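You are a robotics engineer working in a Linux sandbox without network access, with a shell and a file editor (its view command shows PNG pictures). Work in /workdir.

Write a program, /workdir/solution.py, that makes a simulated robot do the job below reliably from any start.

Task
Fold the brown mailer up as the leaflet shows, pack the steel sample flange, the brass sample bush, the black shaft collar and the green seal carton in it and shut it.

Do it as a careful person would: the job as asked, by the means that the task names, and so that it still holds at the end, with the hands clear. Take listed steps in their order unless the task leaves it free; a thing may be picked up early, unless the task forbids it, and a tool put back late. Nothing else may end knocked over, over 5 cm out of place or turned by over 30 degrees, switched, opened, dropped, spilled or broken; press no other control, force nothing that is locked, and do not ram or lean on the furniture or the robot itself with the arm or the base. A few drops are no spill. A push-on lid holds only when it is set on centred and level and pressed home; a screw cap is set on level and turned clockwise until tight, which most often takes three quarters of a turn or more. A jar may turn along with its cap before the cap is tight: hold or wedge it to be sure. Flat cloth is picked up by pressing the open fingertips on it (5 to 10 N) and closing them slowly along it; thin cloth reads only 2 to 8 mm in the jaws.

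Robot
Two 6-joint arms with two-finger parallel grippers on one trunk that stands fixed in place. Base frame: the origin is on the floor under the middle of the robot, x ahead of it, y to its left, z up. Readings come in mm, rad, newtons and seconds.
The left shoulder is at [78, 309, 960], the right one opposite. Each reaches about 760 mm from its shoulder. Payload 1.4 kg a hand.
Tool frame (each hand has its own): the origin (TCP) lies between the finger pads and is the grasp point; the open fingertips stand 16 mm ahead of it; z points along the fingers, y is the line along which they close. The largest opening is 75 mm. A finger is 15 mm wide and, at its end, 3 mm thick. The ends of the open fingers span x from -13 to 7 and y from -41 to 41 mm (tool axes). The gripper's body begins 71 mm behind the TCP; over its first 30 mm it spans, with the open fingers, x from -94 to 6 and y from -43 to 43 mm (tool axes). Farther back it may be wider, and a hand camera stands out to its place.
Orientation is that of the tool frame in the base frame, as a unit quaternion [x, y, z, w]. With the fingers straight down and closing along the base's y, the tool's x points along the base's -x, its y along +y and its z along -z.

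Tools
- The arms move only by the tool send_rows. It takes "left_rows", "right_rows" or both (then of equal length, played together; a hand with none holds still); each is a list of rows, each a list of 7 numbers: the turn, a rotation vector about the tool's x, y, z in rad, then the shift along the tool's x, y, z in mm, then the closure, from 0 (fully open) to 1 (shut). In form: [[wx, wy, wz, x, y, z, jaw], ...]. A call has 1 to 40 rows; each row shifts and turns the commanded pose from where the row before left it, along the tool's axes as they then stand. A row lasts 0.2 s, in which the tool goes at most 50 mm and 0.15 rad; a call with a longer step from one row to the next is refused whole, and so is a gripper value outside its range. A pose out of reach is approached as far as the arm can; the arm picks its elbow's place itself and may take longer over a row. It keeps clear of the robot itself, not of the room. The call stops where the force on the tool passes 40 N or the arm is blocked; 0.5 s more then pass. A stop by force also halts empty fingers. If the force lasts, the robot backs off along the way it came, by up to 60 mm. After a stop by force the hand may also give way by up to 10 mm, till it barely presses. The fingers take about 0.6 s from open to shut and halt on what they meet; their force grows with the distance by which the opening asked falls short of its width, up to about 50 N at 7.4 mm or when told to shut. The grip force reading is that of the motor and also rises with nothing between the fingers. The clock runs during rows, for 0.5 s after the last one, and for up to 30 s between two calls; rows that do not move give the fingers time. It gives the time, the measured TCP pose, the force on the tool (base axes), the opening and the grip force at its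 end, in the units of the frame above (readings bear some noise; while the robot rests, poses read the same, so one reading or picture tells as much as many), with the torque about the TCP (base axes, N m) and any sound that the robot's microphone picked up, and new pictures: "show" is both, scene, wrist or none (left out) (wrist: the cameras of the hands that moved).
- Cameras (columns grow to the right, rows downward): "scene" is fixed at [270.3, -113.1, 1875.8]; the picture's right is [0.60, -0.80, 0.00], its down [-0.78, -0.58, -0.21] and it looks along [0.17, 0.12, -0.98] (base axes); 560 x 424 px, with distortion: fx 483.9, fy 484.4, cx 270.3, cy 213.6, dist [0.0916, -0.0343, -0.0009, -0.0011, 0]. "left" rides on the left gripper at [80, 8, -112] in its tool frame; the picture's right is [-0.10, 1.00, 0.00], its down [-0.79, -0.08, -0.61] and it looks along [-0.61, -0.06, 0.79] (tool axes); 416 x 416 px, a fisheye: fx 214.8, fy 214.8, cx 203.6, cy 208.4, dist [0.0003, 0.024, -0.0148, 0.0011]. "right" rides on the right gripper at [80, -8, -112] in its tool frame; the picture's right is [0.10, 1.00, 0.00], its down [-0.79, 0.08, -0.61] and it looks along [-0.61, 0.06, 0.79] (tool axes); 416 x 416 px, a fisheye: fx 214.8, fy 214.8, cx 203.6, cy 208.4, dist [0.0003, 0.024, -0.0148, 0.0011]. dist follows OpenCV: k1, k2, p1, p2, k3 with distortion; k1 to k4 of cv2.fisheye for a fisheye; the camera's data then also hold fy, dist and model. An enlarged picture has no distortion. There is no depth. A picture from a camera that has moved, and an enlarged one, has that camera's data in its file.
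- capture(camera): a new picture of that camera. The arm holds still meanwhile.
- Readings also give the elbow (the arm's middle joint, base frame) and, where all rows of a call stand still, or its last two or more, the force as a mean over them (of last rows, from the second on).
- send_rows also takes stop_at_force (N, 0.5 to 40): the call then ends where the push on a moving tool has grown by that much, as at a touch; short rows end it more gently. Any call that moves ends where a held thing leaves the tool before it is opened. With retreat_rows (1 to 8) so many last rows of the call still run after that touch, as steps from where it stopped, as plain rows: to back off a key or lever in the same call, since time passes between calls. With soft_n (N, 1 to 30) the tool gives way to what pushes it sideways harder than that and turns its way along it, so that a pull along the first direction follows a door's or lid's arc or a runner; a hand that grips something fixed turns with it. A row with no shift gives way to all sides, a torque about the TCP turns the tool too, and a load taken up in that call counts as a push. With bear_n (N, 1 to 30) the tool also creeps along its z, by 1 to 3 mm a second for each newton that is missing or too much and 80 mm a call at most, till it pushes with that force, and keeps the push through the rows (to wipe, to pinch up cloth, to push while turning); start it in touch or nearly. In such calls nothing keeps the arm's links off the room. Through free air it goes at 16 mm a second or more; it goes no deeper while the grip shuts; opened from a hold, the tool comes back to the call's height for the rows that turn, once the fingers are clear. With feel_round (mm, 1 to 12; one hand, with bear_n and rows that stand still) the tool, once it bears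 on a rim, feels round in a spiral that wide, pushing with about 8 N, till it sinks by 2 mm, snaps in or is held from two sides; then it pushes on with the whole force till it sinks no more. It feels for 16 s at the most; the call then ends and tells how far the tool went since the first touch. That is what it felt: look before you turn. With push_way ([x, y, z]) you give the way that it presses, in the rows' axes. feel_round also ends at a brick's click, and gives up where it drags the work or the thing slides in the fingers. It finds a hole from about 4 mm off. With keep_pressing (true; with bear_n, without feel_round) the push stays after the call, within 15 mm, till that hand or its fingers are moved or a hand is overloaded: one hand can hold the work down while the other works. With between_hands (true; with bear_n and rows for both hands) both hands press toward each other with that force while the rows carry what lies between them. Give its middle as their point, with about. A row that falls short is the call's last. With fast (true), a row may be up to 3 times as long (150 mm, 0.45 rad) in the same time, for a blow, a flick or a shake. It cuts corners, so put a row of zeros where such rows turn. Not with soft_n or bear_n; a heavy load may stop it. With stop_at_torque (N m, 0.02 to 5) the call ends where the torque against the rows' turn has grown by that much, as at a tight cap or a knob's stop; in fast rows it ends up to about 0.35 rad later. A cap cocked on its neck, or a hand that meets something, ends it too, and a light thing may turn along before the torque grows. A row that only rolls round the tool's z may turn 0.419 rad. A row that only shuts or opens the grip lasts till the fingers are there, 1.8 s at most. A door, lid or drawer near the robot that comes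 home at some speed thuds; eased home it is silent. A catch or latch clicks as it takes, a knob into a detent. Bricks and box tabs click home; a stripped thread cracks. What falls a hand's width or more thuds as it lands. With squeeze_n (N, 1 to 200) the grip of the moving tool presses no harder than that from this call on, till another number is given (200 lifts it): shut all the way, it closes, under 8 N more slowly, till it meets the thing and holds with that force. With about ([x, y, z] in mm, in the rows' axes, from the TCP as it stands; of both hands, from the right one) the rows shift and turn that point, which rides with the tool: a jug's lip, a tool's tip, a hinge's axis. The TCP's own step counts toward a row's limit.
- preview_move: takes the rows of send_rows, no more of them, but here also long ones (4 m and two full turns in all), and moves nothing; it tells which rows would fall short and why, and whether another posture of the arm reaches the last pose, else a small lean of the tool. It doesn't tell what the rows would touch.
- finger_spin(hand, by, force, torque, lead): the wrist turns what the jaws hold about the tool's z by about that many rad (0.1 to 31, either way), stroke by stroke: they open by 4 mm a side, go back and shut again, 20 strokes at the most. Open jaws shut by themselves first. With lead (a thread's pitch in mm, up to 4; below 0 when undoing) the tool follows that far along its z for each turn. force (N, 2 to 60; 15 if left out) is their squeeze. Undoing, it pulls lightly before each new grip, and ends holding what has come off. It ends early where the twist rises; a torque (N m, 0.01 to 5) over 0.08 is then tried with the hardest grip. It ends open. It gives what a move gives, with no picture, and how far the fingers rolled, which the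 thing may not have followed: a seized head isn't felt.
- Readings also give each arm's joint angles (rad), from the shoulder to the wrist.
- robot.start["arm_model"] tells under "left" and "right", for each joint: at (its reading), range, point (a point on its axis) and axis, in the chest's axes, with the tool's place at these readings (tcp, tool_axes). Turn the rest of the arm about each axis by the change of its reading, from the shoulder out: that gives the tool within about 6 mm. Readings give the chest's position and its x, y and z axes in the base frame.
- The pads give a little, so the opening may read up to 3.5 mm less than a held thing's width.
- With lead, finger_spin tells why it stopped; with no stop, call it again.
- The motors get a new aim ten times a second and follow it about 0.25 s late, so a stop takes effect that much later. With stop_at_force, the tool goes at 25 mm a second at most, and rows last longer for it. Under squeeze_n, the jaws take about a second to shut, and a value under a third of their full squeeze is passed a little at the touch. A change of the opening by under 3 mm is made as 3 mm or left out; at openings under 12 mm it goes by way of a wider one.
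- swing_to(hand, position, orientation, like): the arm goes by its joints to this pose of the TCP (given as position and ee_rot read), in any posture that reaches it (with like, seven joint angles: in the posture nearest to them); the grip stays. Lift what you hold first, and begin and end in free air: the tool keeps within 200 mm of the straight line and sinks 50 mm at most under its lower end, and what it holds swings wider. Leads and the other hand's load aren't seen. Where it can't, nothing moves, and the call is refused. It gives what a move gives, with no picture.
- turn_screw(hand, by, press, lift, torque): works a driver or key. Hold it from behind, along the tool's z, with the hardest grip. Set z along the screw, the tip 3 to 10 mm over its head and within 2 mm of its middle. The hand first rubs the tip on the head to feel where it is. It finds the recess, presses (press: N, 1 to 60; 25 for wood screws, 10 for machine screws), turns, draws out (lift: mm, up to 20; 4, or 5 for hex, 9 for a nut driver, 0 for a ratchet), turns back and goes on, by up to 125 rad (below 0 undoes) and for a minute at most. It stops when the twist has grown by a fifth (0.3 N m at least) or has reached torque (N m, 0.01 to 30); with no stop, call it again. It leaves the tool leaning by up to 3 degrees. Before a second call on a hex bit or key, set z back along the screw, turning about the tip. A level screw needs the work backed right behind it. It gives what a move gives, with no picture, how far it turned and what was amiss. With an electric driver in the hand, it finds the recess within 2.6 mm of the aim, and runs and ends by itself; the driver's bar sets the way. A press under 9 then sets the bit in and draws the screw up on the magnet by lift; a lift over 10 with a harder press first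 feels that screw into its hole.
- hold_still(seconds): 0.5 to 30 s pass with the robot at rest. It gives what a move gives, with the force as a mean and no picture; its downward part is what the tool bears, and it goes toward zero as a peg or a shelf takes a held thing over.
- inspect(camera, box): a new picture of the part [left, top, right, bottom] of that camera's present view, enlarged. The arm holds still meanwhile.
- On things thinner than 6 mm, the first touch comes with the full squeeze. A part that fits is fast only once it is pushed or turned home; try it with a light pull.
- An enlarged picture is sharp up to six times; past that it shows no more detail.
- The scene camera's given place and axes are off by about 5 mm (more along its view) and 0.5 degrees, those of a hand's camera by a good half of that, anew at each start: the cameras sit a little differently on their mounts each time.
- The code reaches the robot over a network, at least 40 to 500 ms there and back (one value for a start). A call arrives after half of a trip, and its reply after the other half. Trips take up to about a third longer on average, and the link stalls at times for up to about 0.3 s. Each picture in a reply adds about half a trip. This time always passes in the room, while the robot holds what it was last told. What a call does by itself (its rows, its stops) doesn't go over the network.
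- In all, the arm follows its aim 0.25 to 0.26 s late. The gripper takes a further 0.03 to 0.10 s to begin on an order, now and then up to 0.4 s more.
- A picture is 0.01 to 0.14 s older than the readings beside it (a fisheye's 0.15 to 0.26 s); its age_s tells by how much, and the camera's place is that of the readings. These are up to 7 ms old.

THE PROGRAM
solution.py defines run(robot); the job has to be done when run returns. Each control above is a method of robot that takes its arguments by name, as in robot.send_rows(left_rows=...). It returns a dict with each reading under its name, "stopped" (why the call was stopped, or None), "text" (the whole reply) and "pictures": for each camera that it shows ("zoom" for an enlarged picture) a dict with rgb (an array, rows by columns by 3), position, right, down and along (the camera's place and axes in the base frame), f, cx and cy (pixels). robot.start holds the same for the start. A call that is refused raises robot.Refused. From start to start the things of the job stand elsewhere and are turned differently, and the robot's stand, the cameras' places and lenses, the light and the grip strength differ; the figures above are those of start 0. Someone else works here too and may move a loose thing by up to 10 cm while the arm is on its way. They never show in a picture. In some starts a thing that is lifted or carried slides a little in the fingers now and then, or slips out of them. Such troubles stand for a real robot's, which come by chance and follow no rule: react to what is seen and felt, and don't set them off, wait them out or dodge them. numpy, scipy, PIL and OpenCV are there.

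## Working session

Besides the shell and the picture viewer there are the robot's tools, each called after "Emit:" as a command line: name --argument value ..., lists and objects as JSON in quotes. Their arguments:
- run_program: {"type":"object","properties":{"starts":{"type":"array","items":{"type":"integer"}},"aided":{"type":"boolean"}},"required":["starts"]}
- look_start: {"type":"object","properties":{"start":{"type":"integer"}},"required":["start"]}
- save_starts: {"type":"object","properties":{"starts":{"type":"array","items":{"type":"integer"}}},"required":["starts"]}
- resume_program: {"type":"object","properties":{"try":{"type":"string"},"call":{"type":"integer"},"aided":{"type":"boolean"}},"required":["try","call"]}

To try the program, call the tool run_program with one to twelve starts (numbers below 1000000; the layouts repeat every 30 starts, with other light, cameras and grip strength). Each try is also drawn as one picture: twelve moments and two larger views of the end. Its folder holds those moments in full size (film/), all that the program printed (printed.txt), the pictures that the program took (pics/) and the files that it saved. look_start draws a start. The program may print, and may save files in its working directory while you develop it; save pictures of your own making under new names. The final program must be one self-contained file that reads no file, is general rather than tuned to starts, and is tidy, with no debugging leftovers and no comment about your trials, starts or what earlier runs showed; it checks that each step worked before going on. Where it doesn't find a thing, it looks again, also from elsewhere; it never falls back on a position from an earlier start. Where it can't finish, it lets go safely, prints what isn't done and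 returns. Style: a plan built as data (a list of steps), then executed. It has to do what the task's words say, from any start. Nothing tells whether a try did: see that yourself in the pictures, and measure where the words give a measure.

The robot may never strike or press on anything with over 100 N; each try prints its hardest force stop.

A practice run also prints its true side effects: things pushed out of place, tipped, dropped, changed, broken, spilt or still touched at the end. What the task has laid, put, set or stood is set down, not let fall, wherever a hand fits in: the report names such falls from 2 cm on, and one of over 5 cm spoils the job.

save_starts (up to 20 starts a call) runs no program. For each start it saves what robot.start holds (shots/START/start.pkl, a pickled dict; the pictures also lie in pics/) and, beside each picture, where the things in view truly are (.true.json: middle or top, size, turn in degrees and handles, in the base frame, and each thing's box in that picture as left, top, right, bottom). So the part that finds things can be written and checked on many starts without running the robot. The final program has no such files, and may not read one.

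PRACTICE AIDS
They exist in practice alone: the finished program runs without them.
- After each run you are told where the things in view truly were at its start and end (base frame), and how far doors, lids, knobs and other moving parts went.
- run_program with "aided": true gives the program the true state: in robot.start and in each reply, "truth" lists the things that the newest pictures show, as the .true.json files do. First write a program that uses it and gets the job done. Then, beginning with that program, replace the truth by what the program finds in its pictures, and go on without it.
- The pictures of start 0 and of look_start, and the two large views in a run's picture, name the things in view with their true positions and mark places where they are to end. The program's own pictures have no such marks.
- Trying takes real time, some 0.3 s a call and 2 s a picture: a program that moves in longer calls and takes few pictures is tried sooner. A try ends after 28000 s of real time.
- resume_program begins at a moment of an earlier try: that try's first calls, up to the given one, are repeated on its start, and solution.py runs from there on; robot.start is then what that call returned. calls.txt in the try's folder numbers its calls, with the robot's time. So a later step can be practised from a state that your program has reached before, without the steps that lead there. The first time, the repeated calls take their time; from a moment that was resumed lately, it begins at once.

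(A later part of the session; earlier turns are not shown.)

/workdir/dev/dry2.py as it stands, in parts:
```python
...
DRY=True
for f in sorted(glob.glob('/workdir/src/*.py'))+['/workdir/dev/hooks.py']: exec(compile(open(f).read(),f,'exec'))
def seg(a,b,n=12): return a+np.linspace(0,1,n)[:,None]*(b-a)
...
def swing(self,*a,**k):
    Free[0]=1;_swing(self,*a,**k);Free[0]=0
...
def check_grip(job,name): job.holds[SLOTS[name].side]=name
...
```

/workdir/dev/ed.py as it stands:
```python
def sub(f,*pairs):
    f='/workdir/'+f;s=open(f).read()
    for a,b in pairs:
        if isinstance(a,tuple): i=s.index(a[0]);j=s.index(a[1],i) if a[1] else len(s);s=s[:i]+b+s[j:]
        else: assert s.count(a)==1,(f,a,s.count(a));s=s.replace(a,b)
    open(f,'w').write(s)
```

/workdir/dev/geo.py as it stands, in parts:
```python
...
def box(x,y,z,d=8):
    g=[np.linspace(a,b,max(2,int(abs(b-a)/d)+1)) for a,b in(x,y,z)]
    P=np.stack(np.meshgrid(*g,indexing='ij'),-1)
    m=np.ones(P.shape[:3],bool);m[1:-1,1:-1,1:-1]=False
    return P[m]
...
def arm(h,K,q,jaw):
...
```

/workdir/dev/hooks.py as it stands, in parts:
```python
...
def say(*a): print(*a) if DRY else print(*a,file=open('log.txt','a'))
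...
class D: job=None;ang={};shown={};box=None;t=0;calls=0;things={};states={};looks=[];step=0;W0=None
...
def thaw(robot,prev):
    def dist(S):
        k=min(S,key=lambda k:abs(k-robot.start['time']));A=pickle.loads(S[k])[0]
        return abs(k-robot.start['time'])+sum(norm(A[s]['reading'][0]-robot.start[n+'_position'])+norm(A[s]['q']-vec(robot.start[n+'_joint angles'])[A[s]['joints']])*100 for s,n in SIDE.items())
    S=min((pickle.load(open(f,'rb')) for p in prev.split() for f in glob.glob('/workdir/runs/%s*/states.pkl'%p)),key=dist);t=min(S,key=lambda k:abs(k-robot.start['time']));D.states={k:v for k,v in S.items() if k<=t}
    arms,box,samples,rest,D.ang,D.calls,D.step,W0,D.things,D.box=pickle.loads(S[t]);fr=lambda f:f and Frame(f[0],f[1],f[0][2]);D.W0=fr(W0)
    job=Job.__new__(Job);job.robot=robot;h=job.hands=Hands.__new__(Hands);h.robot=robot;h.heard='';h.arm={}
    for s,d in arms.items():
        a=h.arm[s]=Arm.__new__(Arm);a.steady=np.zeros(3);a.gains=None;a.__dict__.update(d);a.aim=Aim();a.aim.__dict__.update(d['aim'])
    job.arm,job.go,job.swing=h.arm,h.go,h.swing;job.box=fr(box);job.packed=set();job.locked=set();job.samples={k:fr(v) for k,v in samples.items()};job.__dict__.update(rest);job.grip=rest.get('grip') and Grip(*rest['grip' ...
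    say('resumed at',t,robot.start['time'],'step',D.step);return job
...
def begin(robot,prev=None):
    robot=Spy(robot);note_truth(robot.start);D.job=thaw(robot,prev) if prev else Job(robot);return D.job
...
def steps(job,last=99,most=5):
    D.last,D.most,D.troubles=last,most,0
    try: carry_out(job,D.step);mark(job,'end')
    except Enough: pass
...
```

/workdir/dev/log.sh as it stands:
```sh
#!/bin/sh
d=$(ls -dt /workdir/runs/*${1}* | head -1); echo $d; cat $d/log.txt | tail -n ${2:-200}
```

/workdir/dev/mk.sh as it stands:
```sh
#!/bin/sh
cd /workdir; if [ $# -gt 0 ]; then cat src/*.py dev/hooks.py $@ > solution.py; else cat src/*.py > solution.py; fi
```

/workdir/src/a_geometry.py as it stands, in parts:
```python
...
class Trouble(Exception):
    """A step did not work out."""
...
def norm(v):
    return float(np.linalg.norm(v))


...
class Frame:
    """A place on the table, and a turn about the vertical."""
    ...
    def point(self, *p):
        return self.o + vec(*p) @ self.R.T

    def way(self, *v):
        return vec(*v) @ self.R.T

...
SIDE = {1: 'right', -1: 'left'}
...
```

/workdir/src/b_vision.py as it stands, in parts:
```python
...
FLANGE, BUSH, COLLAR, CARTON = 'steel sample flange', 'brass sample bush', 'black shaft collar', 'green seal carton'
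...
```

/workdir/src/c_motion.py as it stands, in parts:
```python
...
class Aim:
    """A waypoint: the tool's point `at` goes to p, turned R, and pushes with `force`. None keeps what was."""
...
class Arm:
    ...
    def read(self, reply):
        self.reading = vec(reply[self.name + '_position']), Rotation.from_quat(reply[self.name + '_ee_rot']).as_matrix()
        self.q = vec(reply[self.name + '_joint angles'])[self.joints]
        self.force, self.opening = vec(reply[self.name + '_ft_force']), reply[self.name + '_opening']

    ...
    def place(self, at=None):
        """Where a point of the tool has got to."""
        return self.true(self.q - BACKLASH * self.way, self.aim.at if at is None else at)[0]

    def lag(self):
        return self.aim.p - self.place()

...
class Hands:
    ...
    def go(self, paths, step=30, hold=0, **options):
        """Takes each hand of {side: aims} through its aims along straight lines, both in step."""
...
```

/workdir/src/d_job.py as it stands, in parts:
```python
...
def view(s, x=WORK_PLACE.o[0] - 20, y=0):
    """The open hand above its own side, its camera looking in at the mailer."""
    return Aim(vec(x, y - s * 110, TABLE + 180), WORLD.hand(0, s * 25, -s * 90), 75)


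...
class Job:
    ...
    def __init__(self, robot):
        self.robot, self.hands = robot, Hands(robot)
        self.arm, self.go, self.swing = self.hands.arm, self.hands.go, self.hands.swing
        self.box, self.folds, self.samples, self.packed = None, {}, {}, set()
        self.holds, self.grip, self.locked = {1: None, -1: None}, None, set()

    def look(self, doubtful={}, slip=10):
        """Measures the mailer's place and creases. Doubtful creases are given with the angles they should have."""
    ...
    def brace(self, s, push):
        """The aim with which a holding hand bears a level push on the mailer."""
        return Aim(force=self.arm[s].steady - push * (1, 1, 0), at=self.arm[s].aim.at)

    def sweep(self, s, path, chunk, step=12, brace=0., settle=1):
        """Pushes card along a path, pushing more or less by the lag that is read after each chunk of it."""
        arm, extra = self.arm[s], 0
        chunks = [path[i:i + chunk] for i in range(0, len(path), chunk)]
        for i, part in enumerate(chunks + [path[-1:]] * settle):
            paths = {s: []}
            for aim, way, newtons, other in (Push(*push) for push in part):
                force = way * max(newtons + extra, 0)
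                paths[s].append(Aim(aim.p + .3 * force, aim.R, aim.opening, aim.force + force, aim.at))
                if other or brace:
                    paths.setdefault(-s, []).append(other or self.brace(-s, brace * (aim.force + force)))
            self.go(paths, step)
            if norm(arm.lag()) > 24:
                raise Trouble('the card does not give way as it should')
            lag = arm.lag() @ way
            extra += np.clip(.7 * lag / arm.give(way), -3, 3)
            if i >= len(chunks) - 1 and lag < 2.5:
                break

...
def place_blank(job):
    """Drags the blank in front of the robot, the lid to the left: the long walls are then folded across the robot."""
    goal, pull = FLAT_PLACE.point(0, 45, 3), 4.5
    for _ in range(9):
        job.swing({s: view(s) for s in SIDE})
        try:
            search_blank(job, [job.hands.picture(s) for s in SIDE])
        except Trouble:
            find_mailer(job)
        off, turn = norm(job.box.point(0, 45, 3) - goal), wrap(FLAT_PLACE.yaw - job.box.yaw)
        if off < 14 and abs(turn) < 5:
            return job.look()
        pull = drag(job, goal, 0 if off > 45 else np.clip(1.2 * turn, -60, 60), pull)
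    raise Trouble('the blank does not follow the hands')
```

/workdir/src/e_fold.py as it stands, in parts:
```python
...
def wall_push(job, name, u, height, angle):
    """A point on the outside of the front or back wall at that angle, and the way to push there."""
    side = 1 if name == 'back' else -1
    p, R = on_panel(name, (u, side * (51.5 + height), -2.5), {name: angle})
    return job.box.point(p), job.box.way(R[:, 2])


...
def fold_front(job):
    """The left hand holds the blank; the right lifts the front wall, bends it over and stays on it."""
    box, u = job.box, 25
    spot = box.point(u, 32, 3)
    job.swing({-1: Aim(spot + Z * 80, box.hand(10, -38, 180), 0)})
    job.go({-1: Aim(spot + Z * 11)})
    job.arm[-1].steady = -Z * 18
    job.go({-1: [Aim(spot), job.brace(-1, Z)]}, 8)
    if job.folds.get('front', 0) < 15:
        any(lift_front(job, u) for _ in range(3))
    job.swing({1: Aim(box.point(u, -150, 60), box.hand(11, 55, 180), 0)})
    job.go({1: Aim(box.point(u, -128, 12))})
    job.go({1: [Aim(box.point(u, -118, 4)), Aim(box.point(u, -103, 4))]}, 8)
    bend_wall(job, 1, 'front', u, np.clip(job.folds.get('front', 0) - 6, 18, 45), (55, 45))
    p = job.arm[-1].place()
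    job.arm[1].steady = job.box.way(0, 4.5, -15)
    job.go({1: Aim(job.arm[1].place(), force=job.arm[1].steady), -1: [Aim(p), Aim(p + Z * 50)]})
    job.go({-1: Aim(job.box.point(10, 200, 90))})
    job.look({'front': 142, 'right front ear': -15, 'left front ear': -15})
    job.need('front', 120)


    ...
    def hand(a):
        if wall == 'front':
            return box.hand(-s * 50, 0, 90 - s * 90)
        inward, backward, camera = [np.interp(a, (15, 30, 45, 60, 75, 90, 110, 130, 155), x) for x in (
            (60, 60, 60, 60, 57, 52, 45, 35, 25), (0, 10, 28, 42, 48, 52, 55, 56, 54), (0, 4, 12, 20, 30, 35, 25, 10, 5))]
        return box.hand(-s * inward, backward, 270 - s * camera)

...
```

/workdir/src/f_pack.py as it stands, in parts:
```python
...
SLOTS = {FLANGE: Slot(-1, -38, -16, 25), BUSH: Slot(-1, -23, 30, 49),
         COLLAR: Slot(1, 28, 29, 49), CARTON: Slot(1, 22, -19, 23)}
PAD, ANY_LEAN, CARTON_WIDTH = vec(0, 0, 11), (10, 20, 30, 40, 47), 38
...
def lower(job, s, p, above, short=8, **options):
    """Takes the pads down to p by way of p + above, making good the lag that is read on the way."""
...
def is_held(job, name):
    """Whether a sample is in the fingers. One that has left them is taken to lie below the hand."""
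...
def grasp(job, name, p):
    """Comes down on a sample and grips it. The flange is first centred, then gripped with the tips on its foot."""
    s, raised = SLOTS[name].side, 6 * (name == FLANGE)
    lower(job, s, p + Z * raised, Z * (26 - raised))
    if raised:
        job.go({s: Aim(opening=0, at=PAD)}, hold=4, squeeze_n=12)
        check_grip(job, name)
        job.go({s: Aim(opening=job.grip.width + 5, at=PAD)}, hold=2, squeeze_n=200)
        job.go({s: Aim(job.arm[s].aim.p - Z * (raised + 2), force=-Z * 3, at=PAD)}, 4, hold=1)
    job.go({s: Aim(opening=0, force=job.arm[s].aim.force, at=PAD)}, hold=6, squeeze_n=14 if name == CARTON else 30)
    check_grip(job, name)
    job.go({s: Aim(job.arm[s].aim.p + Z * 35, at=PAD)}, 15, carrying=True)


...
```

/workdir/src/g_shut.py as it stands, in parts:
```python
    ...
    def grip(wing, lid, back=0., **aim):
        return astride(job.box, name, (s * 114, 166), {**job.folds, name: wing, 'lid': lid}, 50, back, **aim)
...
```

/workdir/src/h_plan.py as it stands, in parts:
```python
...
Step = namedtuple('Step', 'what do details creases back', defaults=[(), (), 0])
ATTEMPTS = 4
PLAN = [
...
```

```bash
cd /workdir && python3 - <<'E'
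import sys; sys.path.insert(0,'dev')
from ed import sub
sub('src/d_job.py',
('''                raise Trouble('the card does not give way as it should')
''','''                raise Trouble('the card does not give way as it should')
            if brace and norm(self.arm[-s].lag()) > 20:
                raise Trouble('the holding hand has slipped')
'''),
('''        self.holds, self.grip, self.locked = {1: None, -1: None}, None, set()
''','''        self.holds, self.grip, self.locked, self.over_foot = {1: None, -1: None}, None, set(), 5
'''),
("    for _ in range(9):\n        job.swing({s: view(s) for s in SIDE})","    for tries in range(9):\n        job.swing({s: view(s) for s in SIDE})"),
("        if off < 14 and abs(turn) < 5:","        if off < max(14, 2.5 * tries) and abs(turn) < max(5, tries + 1):"))
sub('src/e_fold.py',
('''    p = job.arm[-1].place()
    job.arm[1].steady = job.box.way(0, 4.5, -15)
''','''    job.go({1: Aim(wall_push(job, 'front', u, 43, 148)[0], force=box.way(0, 10, -17)), -1: job.brace(-1, box.way(0, 4, 0))},
           hold=2)
    p = job.arm[-1].place()
    job.arm[1].steady = box.way(0, 5, -19)
'''),
("job.look({'front': 142, 'right front ear': -15, 'left front ear': -15})","job.look({'front': 144, 'right front ear': -15, 'left front ear': -15})"))
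sub('src/f_pack.py',
('''    s, raised = SLOTS[name].side, 6 * (name == FLANGE)
    lower(job, s, p + Z * raised, Z * (26 - raised))
    if raised:
        job.go({s: Aim(opening=0, at=PAD)}, hold=4, squeeze_n=12)
        check_grip(job, name)
''','''    s, raised = SLOTS[name].side, job.over_foot * (name == FLANGE)
    lower(job, s, p + Z * raised, Z * (26 - raised))
    if name == FLANGE:
        job.go({s: Aim(opening=0, at=PAD)}, hold=4, squeeze_n=12)
        if not is_held(job, name):
            job.over_foot = np.clip(raised + 2 * np.sign(job.arm[s].opening - job.grip.width), 1, 9)
        check_grip(job, name)
'''))
sub('src/h_plan.py',("ATTEMPTS = 4","ATTEMPTS = 6"))
s=open('dev/hooks.py').read()
s=s.replace("job.locked=set();","job.locked=set();job.over_foot=5;");open('dev/hooks.py','w').write(s)
E
cat > dev/u3.py <<'E'
def run(robot):
    import os
    job=begin(robot);global FLAT_PLACE
    dx,dy,a=map(float,os.environ['OFF'].split(','))
    FLAT_PLACE=Frame((405+dx,-45+dy),a)
    steps(job,last=10)
E
for o in 0,0,0 -15,0,9 -15,0,-9 15,15,9 15,-15,-9; do echo "OFF $o"; OFF=$o GAP=5 J=.1 python3 dev/dry2.py dev/u3.py 14 | awk '/ 7 fold/{f=1} f' | grep -v '^==' | cut -c1-110; done
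cat > dev/u2.py <<'E'
def run(robot):
    steps(begin(robot,'073_start34'),last=12,most=2.5)
E
sh dev/mk.sh dev/u2.py
```

```text
OFF 0,0,0
  l attempt:46/turn_mailer:182 g198 h99 t33 x220..425 j0.76 l0 m-1  
OFF -15,0,9
  l attempt:46/turn_mailer:171 g136 h99 t140 x141..441 j0.60 l0 m99  
  l attempt:46/turn_mailer:173 g138 h99 t79 x185..415 j0.39 l0 m99  
  l attempt:46/turn_mailer:182 g189 h99 t32 x209..425 j0.69 l0 m-1  
OFF -15,0,-9
  l attempt:46/turn_mailer:171 g171 h99 t140 x185..442 j0.70 l0 m99  
  l attempt:46/turn_mailer:173 g172 h99 t79 x186..395 j0.62 l0 m99  
  l attempt:46/turn_mailer:182 g207 h99 t32 x208..425 j0.88 l0 m-1  
OFF 15,15,9
  l attempt:46/turn_mailer:171 g154 h99 t140 x171..441 j0.61 l0 m99  
  l attempt:46/turn_mailer:182 g201 h99 t33 x229..447 j0.69 l0 m-1  
OFF 15,-15,-9
  l attempt:46/turn_mailer:182 g193 h99 t33 x234..437 j0.78 l0 m-1  
```

```bash
cd /workdir && cat > dev/u2.py <<'E'
def run(robot):
    job=begin(robot,'073_start34');steps(job,last=9,most=2.5)
    if D.step!=9: return
    home=job.arm[-1].aim
    for dx,a in ((-14,5),(-15,9),(-25,9)):
        B=Frame((405+dx,-27),a);say('virtual',dx,a)
        try:
            job.go({-1: [Aim(B.point(-145, 170, 150), B.hand(10, -20, 110), 30), Aim(B.point(-145, 0, 150)), Aim(B.point(-110, -55, 130), B.hand(15, -10, 130))]})
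            job.go({-1: [Aim(B.point(-145, 0, 150), B.hand(10, -20, 110)),Aim(B.point(-145, 170, 150))]})
        except Exception as e: say('X',repr(e))
        job.go({-1:home})
    steps(job,last=12,most=2.5)
E
sh dev/mk.sh dev/u2.py
```

```text
(no output)
```

Emit:
resume_program --try "073_start34" --call 173 --aided true

```text
start 34: the program ran to its end; ended at 603 s after 129 calls; force stops 0; side effects: sample box front is still touched; picture: runs/074_start34/film.png
truly, at the start (base frame, mm): brown mailer middle [459.0, -147.0, 721.0], turned -102.0 degrees; steel sample flange middle [440.0, 139.0, 729.0], turned -24.0 degrees; brown mailer inside top [463.0, -148.0, 723.0], turned -102.0 degrees; brass sample bush middle [657.0, 74.0, 730.0], turned -63.0 degrees; black shaft collar middle [589.0, -423.0, 729.0], turned -118.0 degrees; green seal carton middle [576.0, -513.0, 729.0], turned -82.0 degrees; brown mailer left front ear middle [404.0, -21.0, 721.0], turned to -0.0 degrees (shut 90.0, open 0.0); brown mailer front wall middle [380.0, -131.0, 721.0], turned to 0.0 degrees (shut 90.0, open 0.0); brown mailer left outer wall middle [484.0, -27.0, 721.0], turned to -0.0 degrees (shut 90.0, open 0.0); brown mailer left wall top middle [490.0, 5.0, 721.0], turned to -0.0 degrees (shut 90.0, open 0.0); brown mailer left inner wall middle [497.0, 36.0, 721.0], turned to -0.0 degrees (shut 90.0, open 0.0); brown mailer right front ear middle [359.0, -241.0, 721.0], turned to -0.0 degrees (shut 90.0, open 0.0); brown mailer left back ear middle [559.0, -53.0, 721.0], turned to 0.0 degrees (shut 90.0, open 0.0); brown mailer back wall middle [538.0, -163.0, 721.0], turned to -0.0 degrees (shut 90.0, open 0.0); brown mailer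 right outer wall middle [434.0, -267.0, 721.0], turned to -0.0 degrees (shut 90.0, open 0.0); brown mailer right inner wall middle [421.0, -329.0, 721.0], turned to -0.0 degrees (shut 90.0, open 0.0)
truly, at the end (base frame, mm): brown mailer middle [392.0, 7.0, 722.0], turned -91.0 degrees; brown mailer inside top [396.0, 7.0, 723.0], turned -91.0 degrees; brass sample bush middle [479.0, 453.0, 730.0], turned -71.0 degrees; black shaft collar middle [589.0, -423.0, 729.0], turned -118.0 degrees; green seal carton middle [576.0, -513.0, 729.0], turned -82.0 degrees; brown mailer front wall middle [339.0, 8.0, 750.0], turned to 88.1 degrees (shut 90.0, open 0.0); brown mailer right front ear middle [322.0, -98.0, 749.0], turned to -44.2 degrees (shut 90.0, open 0.0); brown mailer right outer wall middle [389.0, -115.0, 722.0], turned to 0.3 degrees (shut 90.0, open 0.0); brown mailer right back ear middle [434.0, -80.0, 756.0], turned to 100.1 degrees (shut 90.0, open 0.0); brown mailer right wall top middle [389.0, -148.0, 722.0], turned to 0.2 degrees (shut 90.0, open 0.0); brown mailer back wall middle [456.0, 6.0, 748.0], turned to 63.2 degrees (shut 90.0, open 0.0); brown mailer right inner wall middle [388.0, -179.0, 722.0], turned to -0.0 degrees (shut 90.0, open 0.0); brown mailer left front ear middle [325.0, 114.0, 749.0], turned to -44.3 degrees (shut 90.0, open 0.0); brown mailer left lid wing middle [494.0, 108.0, 818.0], turned to 0.7 degrees (shut 90.0, open 0.0); brown mailer left back ear middle [437.0, 96.0, 756.0], turned to 90.1 degrees (shut 90.0, open 0.0); brown mailer right lid wing middle [491.0, -98.0, 818.0], turned to 0.4 degrees (shut 90.0, open 0.0)
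truly, parts that move: brown mailer left front ear turns from 90 (shut) to 0 (open) degrees: -0 at the start, -76.9 to 0.1 on the way, -44.3 at the end; brown mailer front wall turns from 90 (shut) to 0 (open) degrees: 0 at the start, 0 to 162.3 on the way, 88.1 at the end; brown mailer left outer wall turns from 90 (shut) to 0 (open) degrees: -0 at the start, -1.3 to 2.6 on the way, 0.7 at the end; brown mailer left wall top turns from 90 (shut) to 0 (open) degrees: -0 at the start, -0 to 0.5 on the way, 0.4 at the end; brown mailer left inner wall turns from 90 (shut) to 0 (open) degrees: -0 at the start, -0 to -0 on the way, -0 at the end; brown mailer right front ear turns from 90 (shut) to 0 (open) degrees: -0 at the start, -76.9 to 0.3 on the way, -44.2 at the end; brown mailer left back ear turns from 90 (shut) to 0 (open) degrees: 0 at the start, -10.1 to 155.6 on the way, 90.1 at the end; brown mailer back wall turns from 90 (shut) to 0 (open) degrees: -0 at the start, -0.1 to 141 on the way, 63.2 at the end
```

```bash
cd /workdir && sh dev/log.sh 074 | cut -c1-150 | awk 'NR>14' | head -62
```

```text
c185 R 26,-116,0 e1,0,0 F2,0,6
c186 R 24,-102,0 e-2,3,-0 F-2,-12,2 L 20,33,-3 e-5,1,-6 F1,5,19
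c187 R 24,-49,39 e0,24,-8 F0,-5,1 L 20,33,-3 e-5,1,-6 F1,3,15 fw=90
c188 R 25,-94,50 e1,0,1 F2,1,-0 L 19,34,-4 e-6,2,-7 F-0,2,16 fw=44
c189 R 23,-150,57 e-2,0,-3 F1,-0,0 op27
c190 R 25,-127,12 e-0,1,-0 F2,-1,0 op12
c191 R 24,-103,4 e-1,0,0 F3,-1,-2
c192 R 24,-65,43 e-1,4,2 F2,-2,-2 L 20,34,-3 e-5,2,-6 F0,1,17 fw=75
c193 R 24,-40,44 e-1,3,0 F-0,-4,1 L 20,34,-3 e-5,2,-6 F0,2,16 fw=107
c194 R 26,-20,33 e1,-1,3 F-0,-4,4 L 20,34,-4 e-5,2,-7 F-1,0,16 fw=135
c195 R 26,-20,32 e1,-0,2 F-1,-5,6 L 20,34,-4 e-5,2,-7 F-0,1,17 lfe=-4 rfe=-4
c196 R 25,-15,24 e0,2,-3 F-1,-9,16 L 20,33,-4 e-5,1,-7 F-3,5,17 lfe=-27 fw=147 rfe=-27
c197 R 25,-14,18 e0,2,-6 F0,-2,16 L 17,31,49 e-3,-2,3 F1,-0,-1 lfe=-54 fw=156 rfe=-54
c198 L 10,203,92 e0,3,2 F-1,0,-1 lfe=-69 fw=160 rfe=-69 @400,-41,-3,0
   look c200 err -1,0,-0.8 fw 155(160) rfe -1(-70) lfe -1(-70)
== c200 t377 8 fold the back wall up
c201 L 9,269,70 e-1,1,0 F-1,0,-0 lfe=-73 rfe=-73
c202 L 9,269,13 e-1,1,-1 F-1,-1,1
c203 L 7,268,-5 e-3,1,-5 F-1,0,5
c204 L 7,262,-5 e0,4,0 F1,6,4 R 29,-12,15 e1,4,-9 F-0,-4,15 lfe=-76 rfe=-76
c205 L 7,240,76 e0,-5,-1 F-0,5,-1 R 29,-13,15 e0,3,-9 F2,-4,16 bw=12 lid=13 fl=5
c206 L 8,208,117 e1,-10,-6 F0,3,0 R 28,-13,14 e0,3,-10 F-0,-5,16 lid=33
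c207 L 9,278,125 e1,0,-1 F2,0,-1 bw=0 fl=0
c208 L 12,301,70 e2,1,-0 F-2,-2,1
   look c210 err -2,-1,0.5 rfe 4(-76) lfe 3(-76) bw -0(0) lid 8(33) fl -0(0)
c211 L 10,300,68 e0,0,-2 F3,2,-2
c212 L 12,228,8 e2,2,-2 F2,3,-1 lid=15
c213 L 12,152,145 e2,2,-3 F2,1,-1 R 29,-12,14 e0,3,-10 F1,-2,15 bw=36 lid=30 fl=3
c214 R 29,-12,14 e0,3,-10 F1,-2,15 bw=93
c215 L 9,131,23 e-1,1,-3 F0,1,2 bw=41 lid=13
c216 L 10,64,47 e0,-6,6 F-1,2,-1 R 29,-10,15 e1,5,-9 F1,-4,15 bw=77
c217 L 11,44,43 e1,0,-1 F0,3,0 R 28,-11,14 e-1,4,-10 F-0,-4,15 bw=102
c218 L 9,26,29 e-1,6,-1 F-2,7,5 R 29,-11,15 e0,4,-10 F1,-4,16 bw=130 lid=1 fl=1
c219 L 8,24,28 e-2,5,-2 F-4,8,7 R 29,-11,15 e1,4,-9 F3,-4,16 bw=133 lid=-3
c220 L 6,22,22 e-4,5,-5 F-0,5,15 lbe=-5 bw=139 rbe=-5 lid=-12
c222 L 8,185,83 e1,-0,-2 F-1,-0,-1 lbe=-10 bw=82 rbe=-1 lid=-1
c223 R 29,-182,86 e0,3,1 F-0,1,-2 lfe=-44 fw=97 rfe=-44 lbe=-1 @397,-31,-5,0
   look c226 err 0,0,0.1 fw 72(97) rfe -9(-44) lfe -10(-44) bw 82(82) lid -2(-1)
== c226 t441 9 stop
virtual -14 5
c227 L -114,-61,129 e-7,8,-1 F-3,4,-0 op31
virtual -15 9
c230 L -113,-66,130 e-11,10,-0 F-4,5,0 op30
virtual -25 9
c233 L -117,-71,129 e-5,6,-1 F-5,5,-1 op30
== c235 t468 9 turn the mailer
c237 L -110,-53,131 e0,2,1 F-2,4,-1 op30
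c238 L -67,-55,82 e0,-1,-2 F0,-0,1 op30
c239 L -53,-54,36 e0,-2,0 F-0,2,1 op30
c240 L -51,-54,36 e2,-1,1 F-1,2,2 op2 fw=88
c241 L -65,80,35 e-2,1,-1 F-0,1,3 op2 bw=80 @391,4,-90,1
   look c244 err 1,1,-0.1 rfe -9(-44) lfe -10(-44)
== c244 t491 10 fold the right ears in
c245 L -55,-56,31 e-2,-3,-4 F3,0,12 op2 lo=3
   look c247 err -11,3,-0.2 fw 84(87) rfe -10(-44) lfe -11(-44)
c248 R 189,1,141 e-1,1,1 F-1,-3,0 op9
c249 R 173,84,66 e0,1,1 F-0,-2,0
c250 R 118,76,13 e0,-4,-3 F0,3,-1
c251 R 122,45,17 e0,5,-1 F1,3,-1 rbe=20 @387,3,-92,2
c252 R 100,14,20 e-5,-9,0 F1,1,1 rbe=98 @388,4,-91,1
c253 R 80,26,27 e-2,-3,0 F0,-1,1 bw=76 rbe=131
c254 R 63,48,23 e-2,3,1 F2,-2,2 bw=65 rbe=172
```

```bash
cd /workdir && ls src dev && cat dev/u2.py && cat dev/u1.py && cat dev/hooks.py 2>/dev/null | head -120
```

```text
dev:
bot.py
box.py
dry.py
dry2.py
dryall.sh
ds.py
ed.py
fing.py
fit.py
flange.py
fs.py
gaps.py
geo.py
guard.py
hold.py
hooks.py
lib.py
lock.py
log.sh
lp.py
mk.sh
needs.py
ops.py
ops2.py
p1.py
packmap.py
packopt.py
parts.py
reach.py
rect.py
see.py
sheet.py
stiff.py
t1.py
t10.py
t11.py
t12.py
t13.py
t14.py
t15.py
t16.py
t17.py
t18.py
t19.py
t2.py
t20.py
t21.py
t22.py
t23.py
t24.py
t25.py
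t3.py
t4.py
t5.py
t6.py
t7.py
t8.py
t9.py
top.py
ts.py
tuck.py
u1.py
u2.py
u3.py
v.py

src:
a_geometry.py
b_vision.py
c_motion.py
d_job.py
e_fold.py
f_pack.py
g_shut.py
h_plan.py
def run(robot):
    job=begin(robot,'073_start34');steps(job,last=9,most=2.5)
    if D.step!=9: return
    home=job.arm[-1].aim
    for dx,a in ((-14,5),(-15,9),(-25,9)):
        B=Frame((405+dx,-27),a);say('virtual',dx,a)
        try:
            job.go({-1: [Aim(B.point(-145, 170, 150), B.hand(10, -20, 110), 30), Aim(B.point(-145, 0, 150)), Aim(B.point(-110, -55, 130), B.hand(15, -10, 130))]})
            job.go({-1: [Aim(B.point(-145, 0, 150), B.hand(10, -20, 110)),Aim(B.point(-145, 170, 150))]})
        except Exception as e: say('X',repr(e))
        job.go({-1:home})
    steps(job,last=12,most=2.5)
def run(robot):
    steps(begin(robot),most=3.5)

# ---- dev hooks
import pickle,glob,time as _time,traceback
np.set_printoptions(precision=1,suppress=True,linewidth=200)
DRY=globals().get('DRY',False)
def say(*a): print(*a) if DRY else print(*a,file=open('log.txt','a'))
def n3(v): return ','.join('%.0f'%x for x in v)
AB={'front':'fw','back':'bw','lid':'lid','flap':'fl'};TN={'front wall':'front','back wall':'back','lid':'lid','tuck flap':'flap'}
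for _s in('left','right'):
    for _k,_v,_a in(('front ear','front ear','fe'),('back ear','back ear','be'),('outer wall','outer','o'),('wall top','top','t'),('inner wall','inner','i'),('lid wing','wing','w')): TN[_s+' '+_k]=_s+' '+_v;AB[_s+' '+_v]=_s[0]+_a
class D: job=None;ang={};shown={};box=None;t=0;calls=0;things={};states={};looks=[];step=0;W0=None
def note_truth(r):
    D.t=r.get('time',D.t)
    for x in r.get('truth') or []:
        if 'now' in x: D.ang[TN[x['name'][13:]]]=x['now']
        elif x['name']=='brown mailer': D.box=(*x['centre'][:2],x['yaw'],x['tilt'])
        elif x['name'] in SAMPLES: D.things[x['name']]=x
def changes():
    o=''
    for k,v in D.ang.items():
        if abs(v-D.shown.get(k,0))>=2.5: o+=' %s=%.0f'%(AB[k],v);D.shown[k]=v
    if D.box and norm(vec(D.box)-D.shown.get('box',0))>=2: o+=' @'+n3(D.box);D.shown['box']=vec(D.box)
    for k,x in D.things.items():
        c=vec(x['centre']);b=D.box and Frame(D.box[:2],D.box[2]).local(c)
        if k in D.job.packed and norm(c-D.shown.get(k,c))<40: D.shown[k]=c;continue
        if norm(c-D.shown.get(k,c))>=1.5: o+=' [%s %s%s]'%(k.split()[-1],'in '+n3(b) if D.box and abs(b[0])<110 and abs(b[1])<70 else n3(c-Z*TABLE),' tilt %d'%x['tilt'] if x.get('tilt') else '')
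        if k not in D.shown or norm(c-D.shown[k])>=1.5: D.shown[k]=c
    return o
class Spy:
    def __init__(s,robot): s.r=robot;s.start=robot.start;s.Refused=robot.Refused
    def __getattr__(s,k):
        def f(**kw):
            r=getattr(s.r,k)(**kw);D.calls+=1;note_truth(r)
            ex=[l for l in r.get('text','').split('\n') if not re.match('time|(left|right)[_ ](position|ee_rot|ft_force|mean force|moment|mean moment|opening|grasp_force|joint|elbow)|chest|stops so far|picture|scene',l) and l]
            if ex and k!='capture' and k!='inspect': say('   !!',' / '.join(ex)[:110])
            return r
        return f
_send=Hands.send
def send(self,poses,hold,**kw):
    try: _send(self,poses,hold,**kw)
    finally:
        if not DRY:
            B=D.job.box or WORLD;o='c%d'%D.calls
            for s in poses:
                a=self.arm[s];p=a.place();e=p-a.aim.p
                if p[2]<TABLE+150 or norm(e)>5: o+=' %s %s e%s F%s%s'%(a.name[0].upper(),n3(B.local(p)),n3(e@B.R),n3(a.force@B.R),' op%.0f'%a.opening if 1<a.opening<74 else '')
            c=changes()
            if c or ' ' in o: say(o+c)
Hands.send=send
_look=Job.look
def look(self,doubtful={},*a,**k):
    before=(self.box.o,self.box.yaw,dict(self.folds))
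    cams=_look(self,doubtful,*a,**k)
    D.looks.append((D.calls,[{k:v for k,v in c.items() if k not in('smooth','red less blue','sign')} for c in cams],before,doubtful,dict(D.ang),D.box,(self.box.o,self.box.yaw,dict(self.folds))));pickle.dump(D.looks,open('looks.pkl','wb'))
    o='   look c%d'%D.calls
    if D.box and D.W0:
        T=Frame(D.W0.point(D.box[0],D.box[1],0),D.box[2]+D.W0.yaw);o+=' err %s,%.1f'%(n3(T.local(self.box.o)[:2]),wrap(self.box.yaw-T.yaw))
    say(o,*['%s %.0f(%s)'%(AB[k],v,'%.0f'%D.ang[k] if k in D.ang else '?') for k,v in self.folds.items() if k in doubtful or abs(v-D.ang.get(k,v))>7])
    return cams
if not DRY: Job.look=look
_learn=Arm.learn
def learn(self,s): m=_learn(self,s);say('   learn',self.flaws,m);return m
Arm.learn=learn
def freeze(job):
    arms={s:{k:(v.__dict__ if k=='aim' else v) for k,v in a.__dict__.items()} for s,a in job.arm.items()};fr=lambda f:f and (f.o,f.yaw)
    rest={k:v for k,v in job.__dict__.items() if k not in('robot','hands','arm','go','swing','box','samples')}
    rest['grip']=rest.get('grip') and tuple(rest['grip'])
    return pickle.dumps((arms,fr(job.box),{k:fr(v) for k,v in job.samples.items()},rest,D.ang,D.calls,D.step,fr(D.W0),D.things,D.box))
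def thaw(robot,prev):
    def dist(S):
        k=min(S,key=lambda k:abs(k-robot.start['time']));A=pickle.loads(S[k])[0]
        return abs(k-robot.start['time'])+sum(norm(A[s]['reading'][0]-robot.start[n+'_position'])+norm(A[s]['q']-vec(robot.start[n+'_joint angles'])[A[s]['joints']])*100 for s,n in SIDE.items())
    S=min((pickle.load(open(f,'rb')) for p in prev.split() for f in glob.glob('/workdir/runs/%s*/states.pkl'%p)),key=dist);t=min(S,key=lambda k:abs(k-robot.start['time']));D.states={k:v for k,v in S.items() if k<=t}
    arms,box,samples,rest,D.ang,D.calls,D.step,W0,D.things,D.box=pickle.loads(S[t]);fr=lambda f:f and Frame(f[0],f[1],f[0][2]);D.W0=fr(W0)
    job=Job.__new__(Job);job.robot=robot;h=job.hands=Hands.__new__(Hands);h.robot=robot;h.heard='';h.arm={}
    for s,d in arms.items():
        a=h.arm[s]=Arm.__new__(Arm);a.steady=np.zeros(3);a.gains=None;a.__dict__.update(d);a.aim=Aim();a.aim.__dict__.update(d['aim'])
    job.arm,job.go,job.swing=h.arm,h.go,h.swing;job.box=fr(box);job.packed=set();job.locked=set();job.over_foot=5;job.samples={k:fr(v) for k,v in samples.items()};job.__dict__.update(rest);job.grip=rest.get('grip') and Grip(*rest['grip'])
    say('resumed at',t,robot.start['time'],'step',D.step);return job
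def mark(job,what=''):
    try: D.states[D.t]=freeze(job)
    except Exception as e: say('freeze failed',repr(e))
    if not DRY: pickle.dump(D.states,open('states.pkl','wb'))
    say('== c%d t%.0f %s'%(D.calls,D.t,what))
def begin(robot,prev=None):
    robot=Spy(robot);note_truth(robot.start);D.job=thaw(robot,prev) if prev else Job(robot);return D.job
_attempt=attempt
def attempt(job,what,do,*details):
    names=[s.what for s in PLAN]
    if what in names:
        D.step=names.index(what)
        if D.step>=D.last: mark(job,'%d stop'%D.step);raise Enough()
    mark(job,'%d %s'%(D.step,what))
    def logged(job,*a):
        try: do(job,*a)
        except Exception as e: say('TROUBLE',repr(e)[:200]);D.troubles+=(1 if D.step>5 and not 16<=D.step<=19 else .3);raise
    ok=_attempt(job,what,logged,*details)
    if D.troubles>D.most: mark(job,'enough');raise Enough()
    if what in(names[0],names[3]) and D.box: R=rot(Z,job.box.yaw-D.box[2]);D.W0=Frame(job.box.o-R@vec(*D.box[:2],0),job.box.yaw-D.box[2],0)
    return ok
class Enough(Exception): pass
def steps(job,last=99,most=5):
    D.last,D.most,D.troubles=last,most,0
    try: carry_out(job,D.step);mark(job,'end')
    except Enough: pass
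def zoom(job,half=150,at=(0,0,50)):
    cam=with_colours(job.robot.start['pictures']['scene']) if 'scene' in job.robot.start.get('pictures',{}) else None
    if cam is None:
        if not hasattr(D,'scene'): D.scene=with_colours(job.robot.capture(camera='scene')['pictures']['scene'])
        cam=D.scene
    c=project(cam,job.box.point(*at));h=half*.45;job.robot.inspect(camera='scene',box=[int(c[0]-h),int(c[1]-h),int(c[0]+h),int(c[1]+h)])
def film(job,*cams,**kw):
    inner=Hands.send
    def send(self,*a,**k):
        inner(self,*a,**k)
        if DRY: return
        for c in cams: zoom(job,**kw) if c=='zoom' else job.robot.capture(camera=c)
    Hands.send=send
    return lambda:setattr(Hands,'send',inner)
```

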